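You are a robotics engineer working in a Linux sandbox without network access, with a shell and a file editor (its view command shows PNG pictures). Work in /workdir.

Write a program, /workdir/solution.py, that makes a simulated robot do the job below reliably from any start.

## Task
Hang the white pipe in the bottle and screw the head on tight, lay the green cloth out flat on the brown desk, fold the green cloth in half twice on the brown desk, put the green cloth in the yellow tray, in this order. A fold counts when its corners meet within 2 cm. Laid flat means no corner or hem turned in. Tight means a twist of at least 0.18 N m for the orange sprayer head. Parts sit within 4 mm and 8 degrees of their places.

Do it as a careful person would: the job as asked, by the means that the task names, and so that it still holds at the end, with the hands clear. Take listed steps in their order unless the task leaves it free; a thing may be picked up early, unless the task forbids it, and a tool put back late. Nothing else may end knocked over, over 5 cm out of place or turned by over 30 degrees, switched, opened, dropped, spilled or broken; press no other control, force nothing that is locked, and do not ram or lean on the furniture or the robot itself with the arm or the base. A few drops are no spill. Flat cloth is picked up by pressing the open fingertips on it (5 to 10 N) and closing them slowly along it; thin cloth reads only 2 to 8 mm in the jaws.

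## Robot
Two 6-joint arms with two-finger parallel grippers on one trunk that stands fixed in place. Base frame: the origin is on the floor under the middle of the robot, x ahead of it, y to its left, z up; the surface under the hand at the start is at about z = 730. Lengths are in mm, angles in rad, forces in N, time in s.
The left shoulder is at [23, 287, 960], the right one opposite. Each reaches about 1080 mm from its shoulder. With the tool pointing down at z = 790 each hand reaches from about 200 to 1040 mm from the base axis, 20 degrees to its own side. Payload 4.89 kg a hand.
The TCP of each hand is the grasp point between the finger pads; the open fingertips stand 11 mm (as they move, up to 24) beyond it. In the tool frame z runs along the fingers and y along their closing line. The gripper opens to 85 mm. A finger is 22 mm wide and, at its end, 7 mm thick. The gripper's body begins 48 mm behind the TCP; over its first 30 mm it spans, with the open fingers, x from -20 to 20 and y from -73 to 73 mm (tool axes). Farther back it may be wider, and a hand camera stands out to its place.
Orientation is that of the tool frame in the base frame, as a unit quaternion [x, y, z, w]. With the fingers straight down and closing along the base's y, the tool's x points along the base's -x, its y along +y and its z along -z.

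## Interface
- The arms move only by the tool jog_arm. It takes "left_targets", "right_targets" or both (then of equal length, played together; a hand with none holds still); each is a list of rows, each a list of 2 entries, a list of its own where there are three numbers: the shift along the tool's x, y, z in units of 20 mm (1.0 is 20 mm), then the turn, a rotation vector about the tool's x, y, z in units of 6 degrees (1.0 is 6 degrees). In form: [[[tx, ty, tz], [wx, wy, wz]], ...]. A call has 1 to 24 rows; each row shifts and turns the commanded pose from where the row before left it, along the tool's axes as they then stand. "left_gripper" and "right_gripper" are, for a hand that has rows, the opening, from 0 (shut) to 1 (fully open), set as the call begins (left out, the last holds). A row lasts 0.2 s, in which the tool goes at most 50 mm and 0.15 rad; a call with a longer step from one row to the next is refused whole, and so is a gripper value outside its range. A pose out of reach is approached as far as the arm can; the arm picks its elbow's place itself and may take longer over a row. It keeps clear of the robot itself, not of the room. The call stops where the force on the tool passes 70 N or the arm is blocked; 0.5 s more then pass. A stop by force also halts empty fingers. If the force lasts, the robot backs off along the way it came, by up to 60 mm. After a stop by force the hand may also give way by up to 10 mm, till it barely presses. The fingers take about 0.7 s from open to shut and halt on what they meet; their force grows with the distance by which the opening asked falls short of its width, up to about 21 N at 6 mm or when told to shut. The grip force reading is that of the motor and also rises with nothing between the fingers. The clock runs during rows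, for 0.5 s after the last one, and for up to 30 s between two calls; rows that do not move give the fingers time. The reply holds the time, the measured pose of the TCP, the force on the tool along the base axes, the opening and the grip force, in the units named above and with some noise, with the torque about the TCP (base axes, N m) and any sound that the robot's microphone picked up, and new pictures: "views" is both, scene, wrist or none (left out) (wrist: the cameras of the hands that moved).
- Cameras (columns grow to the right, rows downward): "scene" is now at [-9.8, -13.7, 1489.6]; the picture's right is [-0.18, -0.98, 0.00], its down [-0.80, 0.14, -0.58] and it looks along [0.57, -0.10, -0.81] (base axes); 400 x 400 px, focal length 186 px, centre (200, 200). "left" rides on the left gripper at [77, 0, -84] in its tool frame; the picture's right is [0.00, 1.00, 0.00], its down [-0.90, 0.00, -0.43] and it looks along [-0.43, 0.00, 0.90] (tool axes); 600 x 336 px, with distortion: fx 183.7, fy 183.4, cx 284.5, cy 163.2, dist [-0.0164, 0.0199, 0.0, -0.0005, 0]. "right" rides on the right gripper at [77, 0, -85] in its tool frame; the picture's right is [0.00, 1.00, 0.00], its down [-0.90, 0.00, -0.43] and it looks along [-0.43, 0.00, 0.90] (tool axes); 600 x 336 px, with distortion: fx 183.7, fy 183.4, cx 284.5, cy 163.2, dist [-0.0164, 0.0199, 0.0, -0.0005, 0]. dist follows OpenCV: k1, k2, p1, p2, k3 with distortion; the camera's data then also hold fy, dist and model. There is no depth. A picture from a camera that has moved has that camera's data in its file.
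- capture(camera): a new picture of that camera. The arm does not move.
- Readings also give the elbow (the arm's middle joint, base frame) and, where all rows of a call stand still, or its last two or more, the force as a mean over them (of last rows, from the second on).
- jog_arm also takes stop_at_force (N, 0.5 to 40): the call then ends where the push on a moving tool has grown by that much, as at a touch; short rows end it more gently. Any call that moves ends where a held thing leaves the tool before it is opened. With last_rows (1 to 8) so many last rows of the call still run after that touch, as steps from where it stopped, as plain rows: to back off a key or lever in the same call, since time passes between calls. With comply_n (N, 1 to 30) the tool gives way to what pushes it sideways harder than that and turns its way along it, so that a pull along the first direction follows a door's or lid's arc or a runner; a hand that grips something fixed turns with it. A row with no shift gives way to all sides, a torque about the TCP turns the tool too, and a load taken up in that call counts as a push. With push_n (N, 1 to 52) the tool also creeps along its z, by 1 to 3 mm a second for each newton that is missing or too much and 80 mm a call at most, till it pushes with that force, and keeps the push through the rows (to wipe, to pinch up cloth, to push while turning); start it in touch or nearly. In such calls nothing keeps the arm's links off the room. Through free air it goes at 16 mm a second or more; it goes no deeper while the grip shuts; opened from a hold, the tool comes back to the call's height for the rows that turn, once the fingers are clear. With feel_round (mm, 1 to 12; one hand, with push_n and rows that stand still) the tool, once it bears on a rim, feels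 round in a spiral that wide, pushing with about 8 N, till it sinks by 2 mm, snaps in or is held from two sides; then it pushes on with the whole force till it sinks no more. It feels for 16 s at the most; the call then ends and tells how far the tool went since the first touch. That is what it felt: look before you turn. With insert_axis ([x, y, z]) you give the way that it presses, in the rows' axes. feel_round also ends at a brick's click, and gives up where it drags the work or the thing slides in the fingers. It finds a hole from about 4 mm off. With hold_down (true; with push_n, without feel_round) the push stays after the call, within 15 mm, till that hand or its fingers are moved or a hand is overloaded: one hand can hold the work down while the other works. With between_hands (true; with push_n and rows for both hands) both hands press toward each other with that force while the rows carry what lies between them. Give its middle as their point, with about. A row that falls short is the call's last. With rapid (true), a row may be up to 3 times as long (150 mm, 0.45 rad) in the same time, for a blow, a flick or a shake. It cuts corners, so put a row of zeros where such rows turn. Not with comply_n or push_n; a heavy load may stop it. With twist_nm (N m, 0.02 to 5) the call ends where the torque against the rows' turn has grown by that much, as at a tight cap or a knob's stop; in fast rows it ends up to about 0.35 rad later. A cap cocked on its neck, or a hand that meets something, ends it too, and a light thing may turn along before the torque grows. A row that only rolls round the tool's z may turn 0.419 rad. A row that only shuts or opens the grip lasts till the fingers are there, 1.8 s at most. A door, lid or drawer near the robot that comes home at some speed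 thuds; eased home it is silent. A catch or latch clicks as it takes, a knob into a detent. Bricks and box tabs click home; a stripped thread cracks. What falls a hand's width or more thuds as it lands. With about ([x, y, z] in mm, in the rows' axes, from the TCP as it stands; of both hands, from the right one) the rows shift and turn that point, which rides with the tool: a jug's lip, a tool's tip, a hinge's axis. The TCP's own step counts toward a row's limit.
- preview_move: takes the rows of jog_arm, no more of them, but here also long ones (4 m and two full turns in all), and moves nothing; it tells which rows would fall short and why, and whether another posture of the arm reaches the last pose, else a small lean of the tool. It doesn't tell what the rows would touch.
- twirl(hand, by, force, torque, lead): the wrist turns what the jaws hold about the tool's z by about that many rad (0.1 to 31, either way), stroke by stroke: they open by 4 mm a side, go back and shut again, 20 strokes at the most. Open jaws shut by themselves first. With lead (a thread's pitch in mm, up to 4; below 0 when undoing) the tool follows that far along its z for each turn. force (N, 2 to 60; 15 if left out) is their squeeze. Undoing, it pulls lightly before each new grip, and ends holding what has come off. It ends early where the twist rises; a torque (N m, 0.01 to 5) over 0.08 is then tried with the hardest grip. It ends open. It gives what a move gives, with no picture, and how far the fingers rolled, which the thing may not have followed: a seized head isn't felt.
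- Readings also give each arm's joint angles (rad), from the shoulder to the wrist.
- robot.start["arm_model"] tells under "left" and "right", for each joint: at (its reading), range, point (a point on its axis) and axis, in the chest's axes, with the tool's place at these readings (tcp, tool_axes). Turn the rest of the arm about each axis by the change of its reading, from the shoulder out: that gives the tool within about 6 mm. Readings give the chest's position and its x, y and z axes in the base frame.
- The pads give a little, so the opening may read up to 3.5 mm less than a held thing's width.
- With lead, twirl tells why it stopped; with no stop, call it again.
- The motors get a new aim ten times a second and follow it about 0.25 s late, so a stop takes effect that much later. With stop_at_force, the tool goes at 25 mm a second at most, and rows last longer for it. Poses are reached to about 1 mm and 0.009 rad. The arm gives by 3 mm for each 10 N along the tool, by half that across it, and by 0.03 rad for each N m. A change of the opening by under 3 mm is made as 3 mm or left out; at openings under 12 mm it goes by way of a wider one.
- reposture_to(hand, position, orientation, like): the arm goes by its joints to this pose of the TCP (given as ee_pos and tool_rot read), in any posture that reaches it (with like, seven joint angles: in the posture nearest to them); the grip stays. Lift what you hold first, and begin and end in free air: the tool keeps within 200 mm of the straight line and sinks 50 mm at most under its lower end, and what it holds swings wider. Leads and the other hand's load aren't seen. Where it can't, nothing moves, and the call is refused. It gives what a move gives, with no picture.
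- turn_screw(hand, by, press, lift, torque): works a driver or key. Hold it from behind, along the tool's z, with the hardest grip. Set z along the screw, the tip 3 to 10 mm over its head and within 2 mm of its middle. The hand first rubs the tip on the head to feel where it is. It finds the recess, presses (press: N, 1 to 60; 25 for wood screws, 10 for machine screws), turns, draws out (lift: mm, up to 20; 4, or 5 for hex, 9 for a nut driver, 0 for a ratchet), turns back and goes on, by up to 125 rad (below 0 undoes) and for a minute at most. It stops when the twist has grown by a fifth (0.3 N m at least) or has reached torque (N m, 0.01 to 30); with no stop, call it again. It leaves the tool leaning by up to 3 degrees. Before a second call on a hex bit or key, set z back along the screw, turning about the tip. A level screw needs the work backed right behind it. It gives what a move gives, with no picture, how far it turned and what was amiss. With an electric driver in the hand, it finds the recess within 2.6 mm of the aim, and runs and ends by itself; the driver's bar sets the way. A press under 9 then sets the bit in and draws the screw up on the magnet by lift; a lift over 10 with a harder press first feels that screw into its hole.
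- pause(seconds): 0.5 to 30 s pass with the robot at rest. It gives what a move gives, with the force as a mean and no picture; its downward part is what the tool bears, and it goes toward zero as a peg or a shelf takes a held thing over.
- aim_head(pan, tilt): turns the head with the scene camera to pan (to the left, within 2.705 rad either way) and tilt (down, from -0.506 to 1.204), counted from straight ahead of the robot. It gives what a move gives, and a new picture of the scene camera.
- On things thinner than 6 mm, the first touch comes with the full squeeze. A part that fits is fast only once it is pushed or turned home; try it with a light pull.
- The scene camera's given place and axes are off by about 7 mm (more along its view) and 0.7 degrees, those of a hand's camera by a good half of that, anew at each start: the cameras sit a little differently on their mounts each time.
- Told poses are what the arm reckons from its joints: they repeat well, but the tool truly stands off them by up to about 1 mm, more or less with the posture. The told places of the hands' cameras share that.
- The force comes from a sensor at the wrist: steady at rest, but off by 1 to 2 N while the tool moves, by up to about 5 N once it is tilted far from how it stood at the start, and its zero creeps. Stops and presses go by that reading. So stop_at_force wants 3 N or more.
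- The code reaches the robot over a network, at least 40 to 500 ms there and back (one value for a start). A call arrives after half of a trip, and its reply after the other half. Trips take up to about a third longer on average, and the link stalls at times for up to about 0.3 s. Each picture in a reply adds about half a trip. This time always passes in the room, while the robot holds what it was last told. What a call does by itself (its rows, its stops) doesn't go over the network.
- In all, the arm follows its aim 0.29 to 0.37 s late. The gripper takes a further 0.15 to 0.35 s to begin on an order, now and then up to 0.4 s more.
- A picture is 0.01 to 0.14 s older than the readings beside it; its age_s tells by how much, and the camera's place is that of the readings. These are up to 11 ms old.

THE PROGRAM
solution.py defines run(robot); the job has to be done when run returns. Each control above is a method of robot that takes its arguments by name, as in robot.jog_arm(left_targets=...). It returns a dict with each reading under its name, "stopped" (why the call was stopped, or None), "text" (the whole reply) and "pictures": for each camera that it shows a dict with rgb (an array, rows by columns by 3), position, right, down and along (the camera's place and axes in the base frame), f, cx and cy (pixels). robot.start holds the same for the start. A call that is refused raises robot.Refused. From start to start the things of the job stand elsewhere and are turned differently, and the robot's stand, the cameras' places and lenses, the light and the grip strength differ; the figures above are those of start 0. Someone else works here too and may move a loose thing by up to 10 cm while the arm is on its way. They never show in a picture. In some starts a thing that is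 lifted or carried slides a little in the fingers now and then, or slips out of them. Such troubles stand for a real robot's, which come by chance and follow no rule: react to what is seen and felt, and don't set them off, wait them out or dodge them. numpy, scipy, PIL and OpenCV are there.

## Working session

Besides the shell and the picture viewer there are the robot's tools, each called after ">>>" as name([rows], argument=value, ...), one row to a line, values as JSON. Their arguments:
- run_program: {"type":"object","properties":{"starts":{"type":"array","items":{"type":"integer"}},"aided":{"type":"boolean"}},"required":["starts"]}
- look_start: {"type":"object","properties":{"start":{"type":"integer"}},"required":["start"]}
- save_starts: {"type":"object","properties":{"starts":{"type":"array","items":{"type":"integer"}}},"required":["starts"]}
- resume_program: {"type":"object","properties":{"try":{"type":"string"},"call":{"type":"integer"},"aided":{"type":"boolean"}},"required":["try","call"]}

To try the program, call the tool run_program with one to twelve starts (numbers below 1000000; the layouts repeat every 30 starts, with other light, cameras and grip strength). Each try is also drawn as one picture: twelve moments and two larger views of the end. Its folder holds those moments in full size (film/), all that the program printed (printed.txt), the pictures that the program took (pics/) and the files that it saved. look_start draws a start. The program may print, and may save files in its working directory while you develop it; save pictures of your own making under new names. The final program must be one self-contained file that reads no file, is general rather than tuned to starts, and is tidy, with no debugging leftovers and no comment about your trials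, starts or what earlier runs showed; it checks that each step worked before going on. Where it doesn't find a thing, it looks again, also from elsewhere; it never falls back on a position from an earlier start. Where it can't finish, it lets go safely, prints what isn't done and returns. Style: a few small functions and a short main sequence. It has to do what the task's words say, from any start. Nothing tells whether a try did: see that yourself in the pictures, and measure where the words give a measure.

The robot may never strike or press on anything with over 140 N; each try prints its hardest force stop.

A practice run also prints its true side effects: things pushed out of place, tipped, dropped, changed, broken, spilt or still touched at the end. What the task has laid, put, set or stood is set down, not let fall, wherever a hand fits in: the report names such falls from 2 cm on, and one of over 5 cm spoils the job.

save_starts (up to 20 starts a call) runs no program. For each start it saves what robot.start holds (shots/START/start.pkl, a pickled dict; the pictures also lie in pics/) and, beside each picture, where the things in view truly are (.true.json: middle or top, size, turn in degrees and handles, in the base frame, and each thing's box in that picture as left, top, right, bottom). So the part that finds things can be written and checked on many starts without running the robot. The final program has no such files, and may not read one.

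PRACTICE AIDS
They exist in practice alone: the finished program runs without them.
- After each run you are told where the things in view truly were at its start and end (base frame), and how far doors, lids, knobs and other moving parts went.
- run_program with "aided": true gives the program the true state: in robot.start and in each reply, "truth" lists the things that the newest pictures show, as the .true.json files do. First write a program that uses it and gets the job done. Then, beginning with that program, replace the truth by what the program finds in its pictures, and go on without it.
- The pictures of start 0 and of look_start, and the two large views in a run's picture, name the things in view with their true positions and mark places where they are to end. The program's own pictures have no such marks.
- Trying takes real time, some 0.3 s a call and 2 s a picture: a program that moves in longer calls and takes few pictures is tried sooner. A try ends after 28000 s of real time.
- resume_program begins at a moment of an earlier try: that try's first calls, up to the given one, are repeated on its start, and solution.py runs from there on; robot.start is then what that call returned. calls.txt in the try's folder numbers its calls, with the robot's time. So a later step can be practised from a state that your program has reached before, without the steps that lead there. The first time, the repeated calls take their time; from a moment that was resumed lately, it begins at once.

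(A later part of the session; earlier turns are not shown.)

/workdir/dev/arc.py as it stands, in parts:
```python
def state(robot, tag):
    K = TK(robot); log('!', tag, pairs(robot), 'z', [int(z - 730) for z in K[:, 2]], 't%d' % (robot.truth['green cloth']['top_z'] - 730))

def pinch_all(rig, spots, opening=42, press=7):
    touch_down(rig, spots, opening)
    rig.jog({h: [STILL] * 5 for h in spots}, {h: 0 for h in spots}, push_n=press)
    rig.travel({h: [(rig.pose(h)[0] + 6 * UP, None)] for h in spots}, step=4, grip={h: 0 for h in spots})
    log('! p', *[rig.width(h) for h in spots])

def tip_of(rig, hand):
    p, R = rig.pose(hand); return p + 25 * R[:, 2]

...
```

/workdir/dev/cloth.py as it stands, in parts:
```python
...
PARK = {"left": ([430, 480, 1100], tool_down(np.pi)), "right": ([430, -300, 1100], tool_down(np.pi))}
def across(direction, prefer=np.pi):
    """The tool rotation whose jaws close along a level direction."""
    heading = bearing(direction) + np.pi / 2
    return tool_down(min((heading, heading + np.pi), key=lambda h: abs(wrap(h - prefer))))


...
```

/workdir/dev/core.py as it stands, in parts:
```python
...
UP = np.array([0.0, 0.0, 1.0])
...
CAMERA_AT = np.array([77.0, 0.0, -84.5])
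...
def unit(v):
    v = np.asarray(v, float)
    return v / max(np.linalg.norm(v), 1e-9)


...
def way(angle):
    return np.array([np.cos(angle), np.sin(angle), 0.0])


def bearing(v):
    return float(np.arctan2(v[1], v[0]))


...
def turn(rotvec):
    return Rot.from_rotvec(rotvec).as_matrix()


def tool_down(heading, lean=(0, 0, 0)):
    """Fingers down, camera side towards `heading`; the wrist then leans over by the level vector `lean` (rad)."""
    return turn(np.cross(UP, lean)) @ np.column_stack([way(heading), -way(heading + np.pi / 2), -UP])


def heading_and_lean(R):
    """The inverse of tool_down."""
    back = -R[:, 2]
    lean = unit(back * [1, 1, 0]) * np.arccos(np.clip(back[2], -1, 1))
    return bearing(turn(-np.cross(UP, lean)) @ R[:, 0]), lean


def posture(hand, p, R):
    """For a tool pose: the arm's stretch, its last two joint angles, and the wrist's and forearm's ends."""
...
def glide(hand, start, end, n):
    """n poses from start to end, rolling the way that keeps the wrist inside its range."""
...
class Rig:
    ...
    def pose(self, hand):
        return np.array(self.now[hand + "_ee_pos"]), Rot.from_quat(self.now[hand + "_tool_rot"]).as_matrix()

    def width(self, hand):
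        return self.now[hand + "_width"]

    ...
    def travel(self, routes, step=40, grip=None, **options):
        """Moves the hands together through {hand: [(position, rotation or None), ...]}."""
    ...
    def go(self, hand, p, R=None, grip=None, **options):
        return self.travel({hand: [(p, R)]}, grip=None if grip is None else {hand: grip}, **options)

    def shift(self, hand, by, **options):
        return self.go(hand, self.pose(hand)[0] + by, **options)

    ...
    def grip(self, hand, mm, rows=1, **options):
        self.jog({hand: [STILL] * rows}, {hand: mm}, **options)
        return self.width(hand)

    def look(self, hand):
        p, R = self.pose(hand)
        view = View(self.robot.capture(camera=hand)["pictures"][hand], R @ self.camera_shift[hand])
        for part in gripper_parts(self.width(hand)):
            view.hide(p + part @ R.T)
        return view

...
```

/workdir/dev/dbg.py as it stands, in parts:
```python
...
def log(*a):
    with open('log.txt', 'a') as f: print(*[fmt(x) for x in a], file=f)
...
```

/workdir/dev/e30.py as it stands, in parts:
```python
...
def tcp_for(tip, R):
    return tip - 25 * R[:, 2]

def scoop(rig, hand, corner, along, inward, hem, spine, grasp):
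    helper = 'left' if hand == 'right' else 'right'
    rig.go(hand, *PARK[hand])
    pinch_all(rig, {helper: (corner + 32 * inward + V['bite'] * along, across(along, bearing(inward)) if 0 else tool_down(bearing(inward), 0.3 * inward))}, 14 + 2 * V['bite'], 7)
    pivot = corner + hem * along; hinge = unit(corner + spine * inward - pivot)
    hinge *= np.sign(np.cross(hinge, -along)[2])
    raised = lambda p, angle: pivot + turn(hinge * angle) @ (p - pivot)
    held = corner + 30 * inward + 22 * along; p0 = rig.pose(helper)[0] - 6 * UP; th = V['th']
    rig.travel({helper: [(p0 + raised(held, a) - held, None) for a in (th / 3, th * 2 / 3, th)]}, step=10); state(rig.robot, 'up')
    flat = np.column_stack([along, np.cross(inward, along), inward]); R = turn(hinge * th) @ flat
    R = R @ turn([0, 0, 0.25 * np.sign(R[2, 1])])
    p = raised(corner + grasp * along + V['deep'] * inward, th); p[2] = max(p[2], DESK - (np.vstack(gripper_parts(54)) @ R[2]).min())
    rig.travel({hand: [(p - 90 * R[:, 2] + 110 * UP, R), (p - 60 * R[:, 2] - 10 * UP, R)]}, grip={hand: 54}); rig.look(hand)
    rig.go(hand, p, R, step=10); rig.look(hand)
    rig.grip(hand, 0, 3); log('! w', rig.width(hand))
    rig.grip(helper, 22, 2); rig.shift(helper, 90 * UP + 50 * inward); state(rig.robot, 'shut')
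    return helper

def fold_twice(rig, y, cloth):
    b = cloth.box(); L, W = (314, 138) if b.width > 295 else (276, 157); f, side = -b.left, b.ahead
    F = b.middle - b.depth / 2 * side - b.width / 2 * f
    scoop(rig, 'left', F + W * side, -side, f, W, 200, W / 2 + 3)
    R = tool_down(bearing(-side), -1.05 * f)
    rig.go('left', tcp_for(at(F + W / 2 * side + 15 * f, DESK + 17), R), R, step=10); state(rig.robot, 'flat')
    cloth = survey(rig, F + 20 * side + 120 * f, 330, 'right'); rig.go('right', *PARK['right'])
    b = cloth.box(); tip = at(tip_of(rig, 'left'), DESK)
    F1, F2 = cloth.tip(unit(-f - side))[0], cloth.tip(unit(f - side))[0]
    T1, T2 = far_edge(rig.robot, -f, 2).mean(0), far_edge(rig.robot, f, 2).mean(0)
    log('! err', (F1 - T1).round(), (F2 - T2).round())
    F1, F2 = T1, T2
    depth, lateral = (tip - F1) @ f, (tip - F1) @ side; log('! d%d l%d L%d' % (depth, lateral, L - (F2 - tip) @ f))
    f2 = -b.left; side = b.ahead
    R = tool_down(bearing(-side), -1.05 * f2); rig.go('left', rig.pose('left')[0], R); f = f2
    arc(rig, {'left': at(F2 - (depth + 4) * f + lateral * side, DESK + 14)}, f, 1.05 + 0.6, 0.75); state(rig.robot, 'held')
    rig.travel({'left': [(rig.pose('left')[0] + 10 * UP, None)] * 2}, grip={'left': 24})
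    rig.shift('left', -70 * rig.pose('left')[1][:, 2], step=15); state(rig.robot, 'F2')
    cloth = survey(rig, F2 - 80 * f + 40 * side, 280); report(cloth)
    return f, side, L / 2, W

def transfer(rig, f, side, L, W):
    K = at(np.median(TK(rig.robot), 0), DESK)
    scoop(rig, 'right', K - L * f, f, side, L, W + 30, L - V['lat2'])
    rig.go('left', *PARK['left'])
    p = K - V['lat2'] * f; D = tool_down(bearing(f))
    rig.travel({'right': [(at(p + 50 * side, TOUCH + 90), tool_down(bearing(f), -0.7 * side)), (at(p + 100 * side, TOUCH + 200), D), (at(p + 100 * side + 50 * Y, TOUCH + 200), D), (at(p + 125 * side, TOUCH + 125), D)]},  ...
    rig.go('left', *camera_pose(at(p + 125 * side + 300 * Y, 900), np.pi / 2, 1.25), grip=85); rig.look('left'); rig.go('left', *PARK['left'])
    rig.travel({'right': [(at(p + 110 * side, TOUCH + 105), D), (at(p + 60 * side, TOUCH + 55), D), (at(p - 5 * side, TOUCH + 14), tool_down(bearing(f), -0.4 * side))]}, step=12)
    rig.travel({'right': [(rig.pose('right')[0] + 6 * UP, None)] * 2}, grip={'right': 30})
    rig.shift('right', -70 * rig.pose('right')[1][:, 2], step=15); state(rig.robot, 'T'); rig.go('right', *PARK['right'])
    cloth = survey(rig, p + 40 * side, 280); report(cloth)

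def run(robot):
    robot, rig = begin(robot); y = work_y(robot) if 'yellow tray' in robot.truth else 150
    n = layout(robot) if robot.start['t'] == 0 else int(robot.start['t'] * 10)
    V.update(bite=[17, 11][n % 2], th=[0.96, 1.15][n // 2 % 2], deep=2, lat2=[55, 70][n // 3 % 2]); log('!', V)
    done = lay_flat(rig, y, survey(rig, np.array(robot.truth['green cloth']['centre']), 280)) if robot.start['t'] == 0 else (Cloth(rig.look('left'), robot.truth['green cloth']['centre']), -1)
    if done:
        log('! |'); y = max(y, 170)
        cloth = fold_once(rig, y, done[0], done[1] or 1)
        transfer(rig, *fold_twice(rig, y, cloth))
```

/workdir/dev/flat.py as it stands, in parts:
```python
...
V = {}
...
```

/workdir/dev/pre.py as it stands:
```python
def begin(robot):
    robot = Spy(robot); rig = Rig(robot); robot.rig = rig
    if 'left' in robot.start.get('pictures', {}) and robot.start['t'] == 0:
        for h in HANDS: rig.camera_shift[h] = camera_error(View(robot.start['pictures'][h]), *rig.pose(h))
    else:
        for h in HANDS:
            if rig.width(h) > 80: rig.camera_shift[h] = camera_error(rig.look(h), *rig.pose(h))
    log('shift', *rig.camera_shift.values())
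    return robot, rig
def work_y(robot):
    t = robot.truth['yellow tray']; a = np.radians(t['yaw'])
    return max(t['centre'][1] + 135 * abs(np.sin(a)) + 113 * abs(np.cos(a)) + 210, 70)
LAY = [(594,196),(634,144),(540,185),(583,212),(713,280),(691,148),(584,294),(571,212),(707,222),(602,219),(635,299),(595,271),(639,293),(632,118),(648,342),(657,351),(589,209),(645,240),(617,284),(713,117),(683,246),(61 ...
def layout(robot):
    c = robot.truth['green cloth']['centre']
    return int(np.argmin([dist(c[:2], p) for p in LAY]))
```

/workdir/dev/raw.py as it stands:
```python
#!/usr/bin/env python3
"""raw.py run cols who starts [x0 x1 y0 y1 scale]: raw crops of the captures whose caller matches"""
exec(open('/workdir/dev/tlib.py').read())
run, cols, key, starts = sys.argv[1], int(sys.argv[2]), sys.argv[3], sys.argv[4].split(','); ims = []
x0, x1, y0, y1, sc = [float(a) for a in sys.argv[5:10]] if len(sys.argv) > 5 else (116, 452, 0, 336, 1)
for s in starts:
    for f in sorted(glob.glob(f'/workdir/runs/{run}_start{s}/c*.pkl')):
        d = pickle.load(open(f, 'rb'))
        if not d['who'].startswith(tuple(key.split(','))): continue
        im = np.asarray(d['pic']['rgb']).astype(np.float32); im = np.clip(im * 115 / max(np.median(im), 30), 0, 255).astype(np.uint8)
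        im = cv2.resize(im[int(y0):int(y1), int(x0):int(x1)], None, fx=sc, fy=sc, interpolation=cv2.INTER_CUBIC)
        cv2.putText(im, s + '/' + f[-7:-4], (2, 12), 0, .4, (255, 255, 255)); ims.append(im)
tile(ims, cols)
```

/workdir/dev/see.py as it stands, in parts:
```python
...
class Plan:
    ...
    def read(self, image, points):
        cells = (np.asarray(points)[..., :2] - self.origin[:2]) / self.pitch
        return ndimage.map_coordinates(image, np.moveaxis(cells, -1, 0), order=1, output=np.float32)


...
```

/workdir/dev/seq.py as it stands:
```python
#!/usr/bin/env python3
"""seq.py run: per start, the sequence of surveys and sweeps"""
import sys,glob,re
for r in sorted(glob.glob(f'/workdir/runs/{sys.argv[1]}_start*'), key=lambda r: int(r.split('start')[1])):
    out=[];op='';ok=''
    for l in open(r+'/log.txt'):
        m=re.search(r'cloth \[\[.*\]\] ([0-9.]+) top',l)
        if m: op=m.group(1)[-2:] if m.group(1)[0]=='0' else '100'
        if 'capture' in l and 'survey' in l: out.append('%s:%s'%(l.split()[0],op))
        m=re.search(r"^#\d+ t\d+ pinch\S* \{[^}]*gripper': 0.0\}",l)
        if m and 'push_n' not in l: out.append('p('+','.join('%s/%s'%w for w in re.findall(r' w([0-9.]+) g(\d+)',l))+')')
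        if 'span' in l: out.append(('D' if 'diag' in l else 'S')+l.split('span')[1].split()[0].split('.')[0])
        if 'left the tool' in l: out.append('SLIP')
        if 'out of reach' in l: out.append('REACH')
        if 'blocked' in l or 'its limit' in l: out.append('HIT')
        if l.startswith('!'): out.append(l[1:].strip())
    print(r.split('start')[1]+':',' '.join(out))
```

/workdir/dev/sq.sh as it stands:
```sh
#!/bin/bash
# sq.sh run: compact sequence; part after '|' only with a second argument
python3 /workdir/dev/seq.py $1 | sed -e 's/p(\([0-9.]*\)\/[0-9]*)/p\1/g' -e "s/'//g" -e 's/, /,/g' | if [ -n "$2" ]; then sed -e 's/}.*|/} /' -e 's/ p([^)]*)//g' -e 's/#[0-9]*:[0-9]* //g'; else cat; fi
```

View /workdir/tmp/m.png

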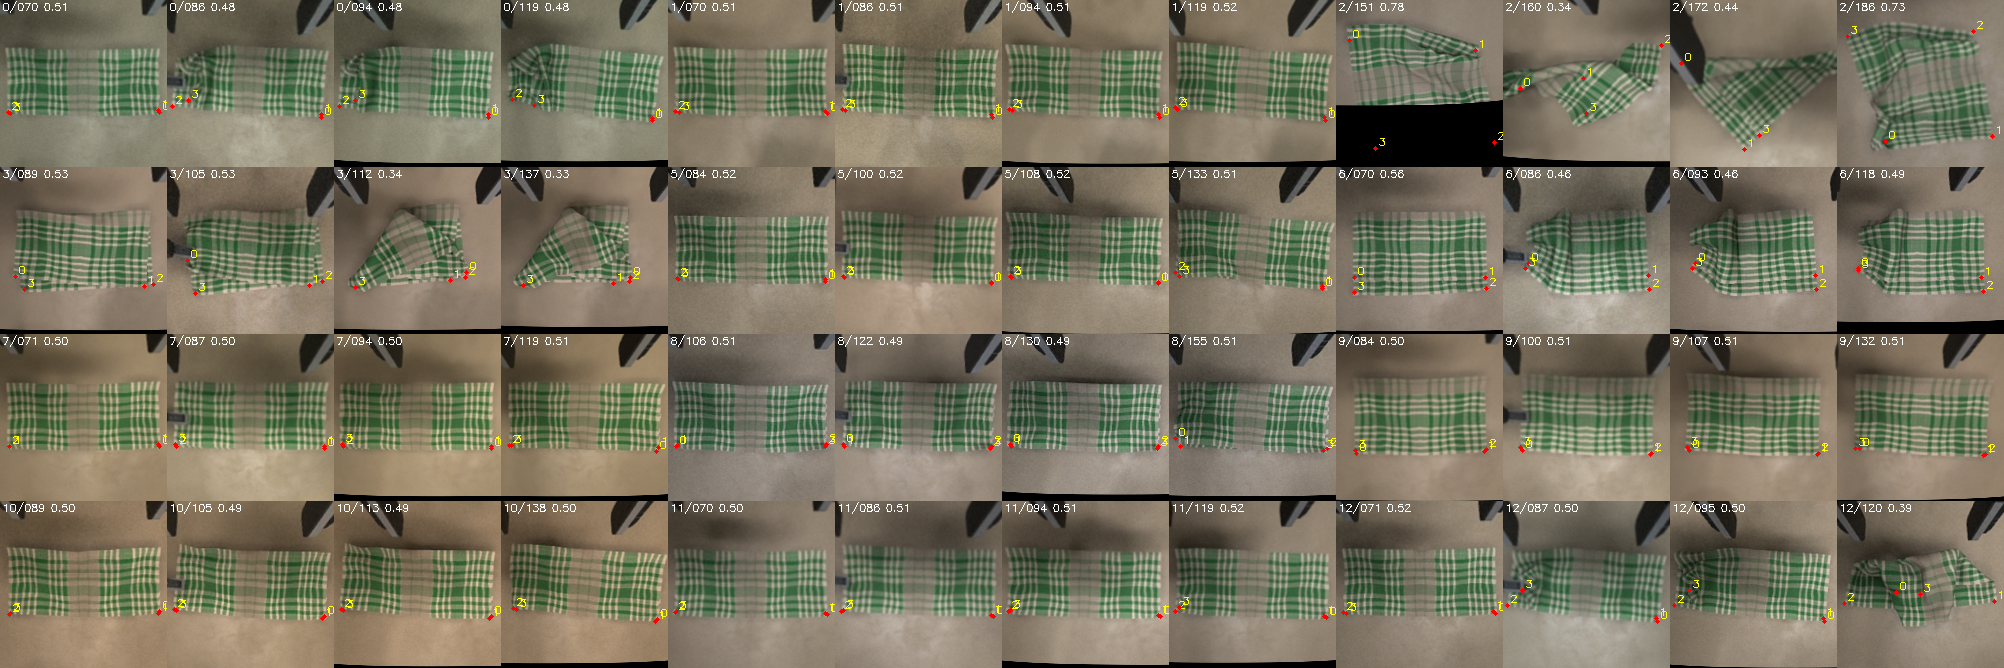

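```bash
cd /workdir/dev; python3 raw.py 038 6 'scoop<fold_twice' 1,7,8,11,0,9 116 452 0 306 0.95; grep -A1 "scoop<fold_twice" ../runs/038_start7/log.txt | cut -c1-190 | tail -24
```

```text
#72 t174 scoop<fold_twice  l [431.7, 480.9, 1100.1] F[0, 0, 0] Tz0.01 w85.0 g0
#73 t179 touch_down<pinch_all<scoop {'right_gripper': 0.4235294117647059} r [632.3, 291.2, 776.6] F[-1, 0, 0] Tz-0.03 w34.9 g0
--
#75 t184 pinch_all<scoop<fold_twice {'push_n': 7, 'right_gripper': 0.0} r [632.9, 293.0, 757.6] F[0, -1, 6] Tz-0.04 w13.0 g24
      = cloth [[513, 21, 731], [517, 22, 731], [524, 335, 731], [527, 334, 733]] 0.50 top 752
#76 t185 pinch_all<scoop<fold_twice {'right_gripper': 0.0} r [632.0, 293.0, 759.5] F[0, -1, 0] Tz-0.02 w2.9 g24
      = cloth [[514, 28, 732], [518, 27, 731], [524, 339, 731], [533, 341, 732]] 0.48 top 758
--
#77 t188 scoop<fold_twice  r [593.8, 266.4, 824.1] F[0, 0, 0] Tz-0.02 w2.9 g24
      = cloth [[514, 28, 732], [518, 27, 731], [534, 338, 734], [539, 338, 736]] 0.41 top 818
--
#78 t191 scoop<fold_twice {'left_gripper': 0.6352941176470588} l [526.4, 352.1, 800.0] F[1, 0, 0] Tz-0.03 w54.0 g0
#79 capture left scoop<fold_twice
#80 t193 scoop<fold_twice  l [544.3, 304.2, 778.0] F[0, 0, -1] Tz-0.01 w54.0 g0
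      = cloth [[514, 28, 732], [518, 27, 731], [542, 335, 731], [554, 326, 733]] 0.40 top 818
#81 capture left scoop<fold_twice
#82 t195 grip<scoop<fold_twice {'left_gripper': 0.0} l [544.3, 304.4, 778.0] F[0, 0, -1] Tz-0.01 w0.0 g20
      = cloth [[514, 28, 732], [518, 27, 731], [540, 335, 731], [548, 327, 742]] 0.40 top 818
--
#83 t197 grip<scoop<fold_twice {'right_gripper': 0.25882352941176473} r [593.7, 266.7, 824.1] F[0, 0, 0] Tz-0.02 w22.0 g0
      = cloth [[514, 28, 732], [518, 27, 731], [518, 339, 731], [524, 341, 732]] 0.50 top 743
#84 t198 scoop<fold_twice  r [593.9, 216.8, 913.9] F[0, 0, -1] Tz-0.02 w22.0 g0
! shut [4, 311, 313, 312, 314, 6] z [2, 1, 1, 2] t13
```

View /workdir/tmp/m.png

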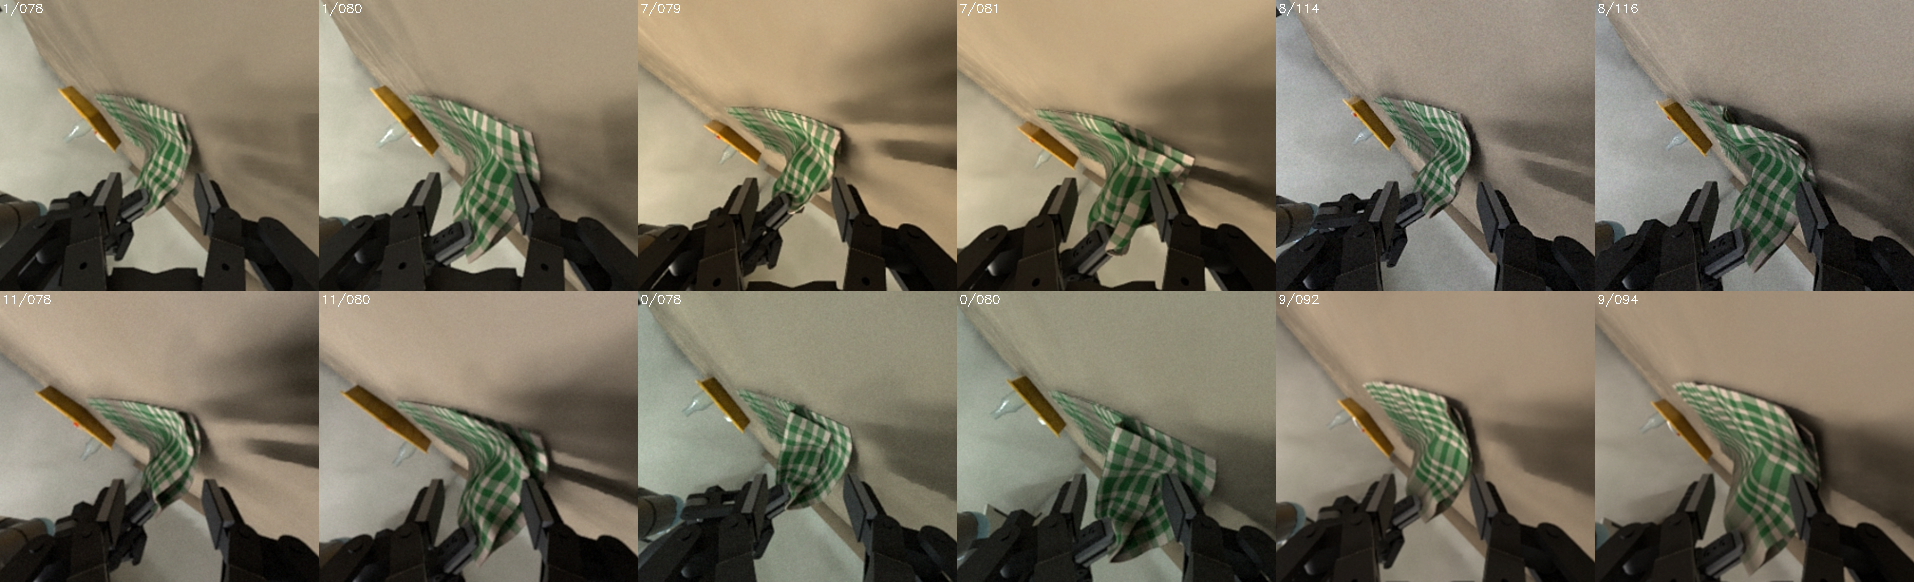

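```bash
cd /workdir/dev; sed -n '/def fold_twice/,$p' e26.py; sed -n '/def fold_twice/,/^def run/p' e27.py
```

```text
def fold_twice(rig, y, cloth, free):
    b = cloth.box(); f = -b.left; lean = V['lean']; free = b.ahead * np.sign(free @ b.ahead)
    end = b.middle - (b.width / 2 - 17) * f
    if V['two']:
        spots = {h: (end + SIDE[h] * (b.depth / 2 - 22 + 6) * b.ahead, tool_down(bearing(-b.ahead), 0.25 * SIDE[h] * b.ahead - V['tilt'] * f)) for h in HANDS}
    else:
        spots = {'left': (end + 18 * free, tool_down(bearing(-b.ahead), -V['tilt'] * f))}
    was = far_edge(rig.robot, f, 2).mean(0)
    pinch_all(rig, spots, 42, 10)
    far = far_edge(rig.robot, f, 2); log('! moved %d seen %d' % ((far.mean(0) - was) @ f, (b.middle + b.width / 2 * f - was) @ f))
    edge = {h: tip_of(rig, h) + f * ((far.mean(0) - tip_of(rig, h)) @ f) for h in spots}
    arc(rig, {h: at(edge[h] - 38 * f, DESK + 14) for h in spots}, f, lean); state(rig.robot, 'held')
    release(rig, spots, f, lean); state(rig.robot, 'F2'); rig.go('right', *PARK['right'])
    cloth = survey(rig, b.middle + 70 * f, 280)
    p = b.middle + (far.mean(0) - b.middle) @ f * f + (b.depth / 2 - 20) * free
    iron(rig, {'left': (p, tool_down(bearing(-b.ahead)))}, f, 13); state(rig.robot, 'iron')
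    cloth = survey(rig, b.middle + 70 * f, 280); report(cloth)
    return cloth, f, free

def transfer(rig, y, cloth, f, free):
    b = cloth.box(); f = -b.left; free = b.ahead * np.sign(free @ b.ahead)
    p = b.middle + (b.width / 2 - 19) * f + V['bias'] * free
    pinch_all(rig, {'left': (p, tool_down(bearing(-b.ahead), 0.1 * f))}, 48, 10)
    rig.travel({'left': [(at(p - 100 * f, TOUCH + 100), None), (at(p - 100 * f, TOUCH + 220), None), (at(p - 60 * f + 50 * X, TOUCH + 220), None), (at(p - 100 * f, TOUCH + 135), None)]}, step=20); state(rig.robot, 'air')
    rig.travel({'left': [(at(p - 85 * f, TOUCH + 110), None), (at(p - 35 * f, TOUCH + 55), None), (at(p + 20 * f, TOUCH + 8), None)]}, step=12)
    let_go(rig, ['left'], 60); state(rig.robot, 'T')
    cloth = survey(rig, b.middle + 20 * f, 280); report(cloth)

def run(robot):
    robot, rig = begin(robot); y = work_y(robot) if 'yellow tray' in robot.truth else 150; n = layout(robot)
    V.update(side=[18, 36][n % 2], lean=[0, 0.5][n // 2 % 2], two=n % 3 != 2, tilt=[0, .06][n // 6 % 2], bias=[15, 40][n // 3 % 2]); log('!', V)
    done = lay_flat(rig, y, survey(rig, np.array(robot.truth['green cloth']['centre']), 280))
    if done:
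        log('! |')
        cloth, f = fold_once(rig, y, done[0], done[1] or 1)
        cloth, f, free = fold_twice(rig, y, cloth, f)
        transfer(rig, y, cloth, f, free)
def fold_twice(rig, y, cloth, free):
    b = cloth.box(); f = -b.left; lean = V['lean']; free = b.ahead * np.sign(free @ b.ahead)
    p = b.middle - (b.width / 2 - 38) * f + (b.depth / 2 - 49) * free
    pinch_all(rig, {'left': (p, tool_down(bearing(-b.ahead)))}, 56, V['press'])
    rig.shift('left', 30 * UP, step=10); state(rig.robot, 'up')
    far = far_edge(rig.robot, f, 2).mean(0); D = (far - p) @ f; log('! D%d' % D)
    arc(rig, {'left': at(p + (2 * D - b.width - 2) * f, DESK + 14)}, f, lean, 0.75); state(rig.robot, 'held')
    release(rig, ['left'], f, lean); state(rig.robot, 'F2')
    cloth = survey(rig, b.middle + 70 * f, 280)
    R = tool_down(bearing(-b.ahead)); end = p + D * f
    rig.travel({'left': [(at(end - 85 * f, 850), R), (at(end - 85 * f, TOUCH + 16), R)]}, grip={'left': 0})
    rig.go('left', at(end - 30 * f, TOUCH + 10), R, step=8)
    rig.jog({'left': [STILL] * 3}, push_n=6); lift(rig, ['left'], 60); state(rig.robot, 'iron')
    cloth = survey(rig, b.middle + 70 * f, 280); report(cloth)
    return cloth, f, free

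def transfer(rig, y, cloth, f, free):
    b = cloth.box(); f = -b.left; free = b.ahead * np.sign(free @ b.ahead)
    p = b.middle + (b.width / 2 - 40) * f + (b.depth / 2 - V['side']) * free
    pinch_all(rig, {'left': (p, tool_down(bearing(-b.ahead)))}, 56, V['press'])
    rig.travel({'left': [(at(p - 60 * f, TOUCH + 100), None), (at(p - 100 * f, TOUCH + 200), None), (at(p - 60 * f + 50 * X, TOUCH + 200), None), (at(p - 90 * f, TOUCH + 115), None)]}, step=20); state(rig.robot, 'air')
    rig.travel({'left': [(at(p - 75 * f, TOUCH + 90), None), (at(p - 30 * f, TOUCH + 45), None), (at(p + 20 * f, TOUCH + 10), None)]}, step=12)
    rig.grip('left', 50, 3); state(rig.robot, 'open'); lift(rig, ['left']); state(rig.robot, 'T')
    cloth = survey(rig, b.middle + 20 * f, 280); report(cloth)

def run(robot):
```

```bash
cd /workdir/dev; ./sq.sh 033 1 | sed -e 's/^\([0-9]*: {[^}]*}\).*a4[0-9]\] p/\1 p/' | cut -c1-330; for s in 6 7 8 9 10 11; do grep -h "fold_twice" ../runs/033_start$s/log.txt | grep "pinch_all\|touch_down" | tail -3 | cut -c1-260 | sed -e 's/stopped in.*//' -e 's/{[^}]*}//'; done
```

```text
0: {side: 18,lean: 0,two: True,tilt: 0,bias: 15} p 2.80 2.00 moved -21 seen -2 held [11,45,39,51,42,23] z [4,2,6,19] F2 [11,45,56,51,60,19] z [4,1,5,8] iron [10,45,53,50,55,21] z [4,1,5,12] [145x128 g22 a18] p2.5 p 2.50 air [18,183,183,179,187,157] z [6,1,1,143] T [18,182,29,177,14,165] z [5,1,1,7] [136x178 g50 a22]
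1: {side: 36,lean: 0,two: True,tilt: 0,bias: 15} p 2.30 10.70 moved -16 seen 3 held [13,135,47,138,54,90] z [12,1,9,17] F2 [11,130,17,133,25,126] z [9,1,8,25] iron [10,130,16,133,23,127] z [7,1,8,23] [138x133 g20 a19] p2.0 p 2.00 air [34,204,176,177,165,165] z [4,1,1,138] T [35,203,55,175,51,219] z [4,1,3,5] [167x170 g51 a24]
3: {side: 36,lean: 0.5,two: True,tilt: 0,bias: 40} p 2.30 7.60 moved -11 seen 17 held [147,72,31,180,167,44] z [11,17,1,1] REACH F2 [179,49,15,178,168,45] z [10,18,1,1] iron [179,47,9,178,170,47] z [4,18,1,1] [152x171 g40 a24] p3.6 p 3.60 air [140,48,22,138,129,35] z [146,6,136,135] T [127,37,5,130,123,37] z [4,5,1,1] [173x174 g
4: {side: 18,lean: 0,two: True,tilt: 0,bias: 40} p 2.40 3.60 moved -33 seen -2 held [28,139,52,141,53,88] z [8,3,22,14] F2 [28,140,60,143,65,80] z [8,3,19,9] iron [28,138,41,142,46,97] z [8,3,19,9] [158x122 g23 a18] p3.2 p 3.20 air [152,128,24,105,153,124] z [135,16,8,126] T [59,146,31,137,79,129] z [21,21,13,14] [157x164 g45 a2
5: {side: 36,lean: 0,two: False,tilt: 0,bias: 40} p9.9 p 9.90 moved -10 seen 4 held [55,199,38,177,67,171] z [5,5,1,20] F2 [57,202,21,178,69,199] z [4,5,1,20] iron [57,202,21,178,69,199] z [4,5,1,20] [161x253 g66 a32] p2.4 p 2.40 air [200,170,11,147,210,181] z [137,3,1,148] T [155,204,13,154,162,202] z [19,2,1,26] [162x225 g59 a
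6: {side: 18,lean: 0.5,two: True,tilt: 0.06,bias: 15} p 2.40 2.90 moved -13 seen -1 held [5,158,34,157,37,132] z [4,1,9,18] F2 [6,157,13,156,19,153] z [5,1,9,17] iron [6,157,9,156,15,157] z [5,1,9,14] [140x135 g16 a20] p2.4 p 2.40 air [187,145,26,158,207,171] z [122,1,1,146] T [92,163,31,167,95,193] z [1,1,5,5] [141x173 g48 a21]
7: {side: 36,lean: 0.5,two: True,tilt: 0.06,bias: 15} p 5.00 13.00 moved -13 seen 7 held [7,45,45,41,41,8] z [5,2,15,19] F2 [7,22,10,25,17,17] z [3,1,21,12] iron [7,16,8,21,15,13] z [3,1,15,8] [138x129 g13 a19] p3.2 p 3.20 air [171,35,20,204,188,22] z [139,7,161,158] T [32,41,13,52,40,38] z [1,1,42,6] [149x126 g24 a19]
8: {side: 18,lean: 0,two: False,tilt: 0.06,bias: 15} p2.7 p 2.70 moved -17 seen 3 held [4,54,66,52,65,20] z [7,4,22,26] F2 [4,30,22,28,22,31] z [7,4,9,18] iron [4,28,24,27,23,15] z [6,3,17,17] [140x135 g13 a20] p3.9 p 3.90 air [154,26,24,172,172,16] z [153,2,169,172] T [113,17,22,103,127,26] z [4,2,17,15] [137x139 g55 a16]
9: {side: 36,lean: 0,two: True,tilt: 0.06,bias: 40} p 2.70 2.70 moved -31 seen 1 held [13,158,48,161,52,112] z [9,2,25,24] F2 [12,158,35,159,28,149] z [10,2,25,14] iron [12,156,40,157,29,155] z [10,2,22,1] [154x141 g39 a19] p2.7 p 2.70 air [40,223,192,189,178,173] z [3,4,1,133] T [40,222,112,187,71,139] z [3,3,1,1] [179x177 g79 
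11: {side: 36,lean: 0.5,two: False,tilt: 0.06,bias: 40}  p 2.40 2.80 moved -24 seen 4 moved -20 held [274,261,58,33,273,254] z [5,8,19,21] F1 [273,252,53,35,277,254] z [5,8,33,7] iron [272,231,28,55,274,236] z [3,8,2,20] [125x277 g26 a35] p2.8 p 2.80 moved -3 seen 17 held [265,232,206,47,65,55] z [5,8,4,28] F2 [268,237,255,45,31
13: {side: 36,lean: 0,two: True,tilt: 0,bias: 15} clean p2.8 tip p4.3 S334 B2/0 p2.4 S208 REACH [303x233 g44 a66] clean p2.4 hem2/0 p4.8 S307 B2/1 p3.6 S284 [138x285 g64 a30] p10.4 tip p2.0 S290 B3/1 p2.0 S268 [227x308 g52 a65] p3.2 p2.4 S276 [250x311 g31 a81]
14: {side: 18,lean: 0.5,two: False,tilt: 0,bias: 15} p6.5 p 6.50 moved -14 seen 0 held [9,45,41,40,39,18] z [1,10,26,8] F2 [6,14,31,11,27,26] z [1,7,14,21] iron [6,9,22,8,17,17] z [1,7,7,21] [138x132 g11 a19] p3.0 p 3.00 air [147,160,168,13,37,37] z [1,147,160,159] T [92,93,81,7,21,24] z [1,1,2,17] [152x126 g17 a19]
#73 t190 touch_down<pinch_all<fold_twice  r [526.2, 223.8, 755.6] F[0, 0, 2] Tz-0.02 w42.4 g0 
#74 t194 pinch_all<fold_twice  l [629.9, 227.1, 757.8] F[0, 0, 10] Tz-0.03 w2.9 g22 r [527.4, 224.6, 756.5] F[0, -1, 10] Tz0.02 w2.9 g22
#75 t196 pinch_all<fold_twice  l [628.7, 227.0, 758.8] F[0, 0, 1] Tz-0.06 w2.4 g22 r [527.3, 223.2, 757.0] F[0, 0, 1] Tz0.02 w2.9 g22
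#73 t169 touch_down<pinch_all<fold_twice  r [530.0, 214.1, 755.2] F[0, 0, 1] Tz0.04 w42.1 g0 
#74 t172 pinch_all<fold_twice  l [634.7, 217.3, 757.8] F[-1, 0, 9] Tz0.02 w5.8 g24 r [530.8, 214.5, 756.8] F[-2, -1, 10] Tz0.01 w13.0 g24
#75 t173 pinch_all<fold_twice  l [633.8, 217.8, 758.9] F[0, -1, 1] Tz-0.01 w5.0 g24 r [530.5, 214.2, 757.7] F[-1, 0, 0] Tz0.04 w13.0 g24
#72 t178 touch_down<pinch_all<fold_twice  l [603.3, 214.3, 753.3] F[0, 0, 1] Tz0.00 w42.5 g0 
#73 t181 pinch_all<fold_twice  l [603.6, 213.5, 755.4] F[0, 1, 11] Tz-0.01 w2.7 g30
#74 t182 pinch_all<fold_twice  l [602.6, 214.2, 756.9] F[0, 1, 0] Tz0.00 w2.7 g29
#73 t175 touch_down<pinch_all<fold_twice  r [538.9, 209.4, 755.0] F[0, 2, 2] Tz-0.09 w42.3 g0 
#74 t182 pinch_all<fold_twice  l [642.9, 207.4, 756.9] F[-3, -1, 11] Tz0.05 w3.3 g6 r [540.4, 209.5, 756.6] F[1, -1, 12] Tz-0.07 w3.3 g28
#75 t183 pinch_all<fold_twice  l [642.7, 207.9, 758.1] F[-1, 1, 1] Tz0.06 w2.7 g5 r [539.8, 209.2, 757.1] F[1, 2, 1] Tz-0.06 w2.7 g28
#72 t180 touch_down<pinch_all<fold_twice  l [468.4, 206.4, 753.1] F[0, 0, 1] Tz0.00 w41.6 g0 
#73 t183 pinch_all<fold_twice  l [468.5, 206.6, 755.7] F[-1, 0, 3] Tz0.01 w2.8 g23
#74 t184 pinch_all<fold_twice  l [468.1, 206.1, 757.9] F[-1, 0, 0] Tz0.01 w2.8 g23grep: ../runs/033_start10/log.txt: No such file or directory
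```

```bash
cd /workdir/dev; python3 - <<'E'
s=open('e30.py').read()
a=s.index('def scoop'); b=s.index('def fold_twice')
s=s[:a]+'''def scoop(rig, hand, corner, along, inward, hem, spine, grasp):
    helper = 'left' if hand == 'right' else 'right'
    rig.go(hand, *PARK[hand])
    pinch_all(rig, {helper: (corner + 32 * inward + 11 * along, tool_down(bearing(inward)))}, 36, 7)
    pivot = corner + hem * along; hinge = unit(corner + spine * inward - pivot)
    hinge *= np.sign(np.cross(hinge, -along)[2])
    raised = lambda p, angle: pivot + turn(hinge * angle) @ (p - pivot) + V['up'] * angle / 1.57 * UP
    held = corner + 32 * inward + 20 * along; th = np.pi / 2; Q = turn(hinge * th)
    H = Q @ np.column_stack([inward, np.cross(along, inward), along])
    turns = [R for _, R in glide(helper, rig.pose(helper), (rig.pose(helper)[0], H), 4)]
    rig.travel({helper: [(tcp_for(raised(held, th * (k + 1) / 4), R), R) for k, R in enumerate(turns)]}, step=12); state(rig.robot, 'up')
    R = Q @ np.column_stack([along, np.cross(inward, along), inward])
    p = raised(corner + grasp * along + V['deep'] * inward, th)
    rig.travel({hand: [(p - 90 * R[:, 2] + 110 * UP, R), (p - 60 * R[:, 2], R)]}, grip={hand: 75}); rig.look(hand)
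    rig.go(hand, p, R, step=10); rig.look(hand)
    rig.grip(hand, 0, 3); log('! w', rig.width(hand))
    rig.grip(helper, 22, 2); rig.shift(helper, -90 * H[:, 2]); state(rig.robot, 'shut')
    return helper

'''+s[b:]
s=s.replace("W, 200, W / 2 + 3)","W, V['d'], W / 2 + 3)").replace("L, W + 30, L - V['lat2'])","L, 200, L - V['lat2'])")
s=s.replace("V.update(bite=[17, 11][n % 2], th=[0.96, 1.15][n // 2 % 2], deep=2,","V.update(up=[15, 35][n % 2], d=[230, 330][n // 2 % 2], deep=4,")
open('e31.py','w').write(s)
E
cat > t_f.py <<'E'
exec(open('tlib.py').read())
X,Y=way(0),way(np.pi/2)
for hand,corner,along,inward,hem,spine,grasp in (('left',np.array([645,327,730.]),-X,-Y,138,230,72),('left',np.array([645,400,730.]),-X,-Y,157,330,81),('right',np.array([505,170,730.]),-Y,X,157,200,102),('right',np.array([505,250,730.]),-Y,X,138,200,68)):
    helper = 'left' if hand == 'right' else 'right'
    pivot = corner + hem * along; hinge = unit(corner + spine * inward - pivot)
    hinge *= np.sign(np.cross(hinge, -along)[2])
    raised = lambda p, angle: pivot + turn(hinge * angle) @ (p - pivot) + 15 * angle / 1.57 * UP
    held = corner + 32 * inward + 20 * along; th = np.pi / 2; Q = turn(hinge * th)
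    H = Q @ np.column_stack([inward, np.cross(along, inward), along]);R = Q @ np.column_stack([along, np.cross(inward, along), inward])
    p = raised(corner + grasp * along + 4 * inward, th)
    print(hand,'held',raised(held,th)-corner,'p',p-corner,'cam z',(p+R@CAMERA_AT)[2].round()-730,np.array(posture(hand,p,R)[:3])*[1,10,10],posture(hand,p-90*R[:,2],R)[3],'helper',np.array(posture(helper,corner+25*UP+32*inward,tool_down(bearing(inward)))[:3])*[1,10,10],np.array(posture(helper,raised(held,th)-25*H[:,2],H)[:3])*[1,10,10],np.linalg.det(H).round())
E
python3 t_f.py
```

```text
left held [-92.6 -75.6  99.7] p [-118.8  -32.1   69.5] cam z 47.0 [241.   26.   15.4] [379.8 539.1 970.4] helper [814.9  15.7  -8.3] [684.9  10.3 -14.9] 1.0
left held [-119.3  -79.2  125. ] p [-141.4  -32.7   81.9] cam z 49.0 [270.   26.1  22.1] [374.8 638.  954.6] helper [873.   15.7  -7.8] [719.7  11.5 -12.6] 1.0
right held [ 86.3 -89.2 103. ] p [  29.2 -134.1   55.8] cam z 47.0 [400.6  14.5  -0.9] [ 328.8 -125.3  990.8] helper [423.3  15.7  29.1] [615.3  20.4  24.4] 1.0
right held [ 76.8 -85.   94. ] p [  35.4 -113.6   70.4] cam z 55.0 [482.5  16.5   0.6] [315.5 -18.7 988.9] helper [390.2  15.7  30.7] [582.1  19.3  25.8] 1.0
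```

```bash
cd /workdir/dev; python3 - <<'E'
s=open('e31.py').read()
a=s.index('def scoop'); b=s.index('def fold_twice')
s=s[:a]+'''def scoop(rig, hand, corner, along, inward, hem, spine, grasp):
    helper = 'left' if hand == 'right' else 'right'
    rig.go(hand, *PARK[hand])
    heading = -np.pi / 2 if helper == 'right' else np.pi
    H = tool_down(heading_and_lean(across(along, heading))[0], 0.3 * inward * (helper == 'right'))
    pinch_all(rig, {helper: (corner + 32 * inward + 11 * along - 25 * H[:, 2] * [1, 1, 0], H)}, 36, 7)
    Q = turn(UP * 0.22 * np.cross(along, inward)[2]) @ turn(np.cross(UP, inward) * 0.33)
    top = corner + V['al'] * hem * along + 72 * inward + (hem - 28 + V['up']) * UP; start = tip_of(rig, helper)
    mid = start + (top - start) * [0.35, 0.35, 0.7]
    rig.travel({helper: [(tcp_for(mid, H), H), (tcp_for(top, Q @ H), Q @ H)]}, step=12); state(rig.robot, 'up')
    R = Q @ np.column_stack([-UP, np.cross(inward, -UP), inward])
    p = top + (grasp - 22) * R[:, 0] + (V['deep'] - 32) * R[:, 2]
    rig.travel({hand: [(p - 90 * R[:, 2] + 110 * UP, R), (p - 60 * R[:, 2], R)]}, grip={hand: 75}); rig.look(hand)
    rig.go(hand, p, R, step=10); rig.look(hand)
    rig.grip(hand, 0, 3); log('! w', rig.width(hand))
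    rig.grip(helper, 22, 2); rig.shift(helper, -90 * (Q @ H)[:, 2]); state(rig.robot, 'shut')
    return helper

'''+s[b:]
s=s.replace("up=[15, 35][n % 2], d=[230, 330][n // 2 % 2]","up=[5, 25][n % 2], al=[0.5, 0.7][n // 2 % 2], d=0")
open('e31.py','w').write(s)
E
cat > t_f.py <<'E'
exec(open('tlib.py').read())
X,Y=way(0),way(np.pi/2)
for hand,corner,along,inward,hem,spine,grasp in (('left',np.array([645,327,730.]),-X,-Y,138,230,72),('left',np.array([645,400,730.]),-X,-Y,157,330,81),('right',np.array([505,170,730.]),-Y,X,157,200,102),('right',np.array([505,250,730.]),-Y,X,138,200,68)):
    helper = 'left' if hand == 'right' else 'right'
    H = tool_down(-np.pi / 2 if helper == 'right' else np.pi, 0.3 * inward * (helper == 'right'))
    Q = turn(UP * 0.22 * np.cross(along, inward)[2]) @ turn(np.cross(UP, inward) * 0.33)
    top = corner + .7 * hem * along + 72 * inward + (hem - 23) * UP
    R = Q @ np.column_stack([-UP, np.cross(inward, -UP), inward]); p = top + (grasp - 22) * R[:, 0] + (4 - 32) * R[:, 2]
    print(hand,'z',R[:,2]*10,'p',p-corner,'cam z',(p+R@CAMERA_AT)[2].round()-730,np.array(posture(hand,p,R)[:3])*[1,10,10],posture(hand,p-90*R[:,2],R)[3],'helper',np.array(posture(helper,corner+25*UP+32*inward,H)[:3])*[1,10,10],np.array(posture(helper,top,Q@H)[:3])*[1,10,10],np.linalg.det(R).round())
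E
python3 t_f.py
```

```text
left z [ 2.1 -9.2 -3.2] p [-105.9  -30.3   76.8] cam z 31.0 [346.1  26.9  23.6] [470.5 603.2 914.4] helper [761.2  13.4  -8.7] [640.3  10.  -10.9] 1.0
left z [ 2.1 -9.2 -3.2] p [-119.9  -27.5   87.3] cam z 42.0 [371.6  25.6  25.9] [456.6 679.  924.8] helper [817.4  13.5  -8.1] [689.1  10.2  -9.9] 1.0
right z [ 9.2  2.1 -3.2] p [  20.9 -121.3   67.4] cam z 22.0 [462.9  20.8   1.9] [219.3 -19.9 905. ] helper [423.3  15.7  -2.3] [598.3  17.4  -5.2] 1.0
right z [ 9.2  2.1 -3.2] p [  31.6 -105.6   80.6] cam z 35.0 [542.8  21.9   2.5] [230.1  75.8 918.1] helper [390.2  15.7  -0.7] [553.4  17.   -3.9] 1.0
```

```bash
cd /workdir/dev; sed -i -e 's/np.cross(UP, inward) \* 0.33/np.cross(UP, inward) * 0.42/' -e 's/up=\[5, 25\]/up=[10, 30]/' e31.py; ./mk.sh core.py see.py cloth.py dbg.py pre.py flat.py arc.py e31.py
```

```text
(no output)
```

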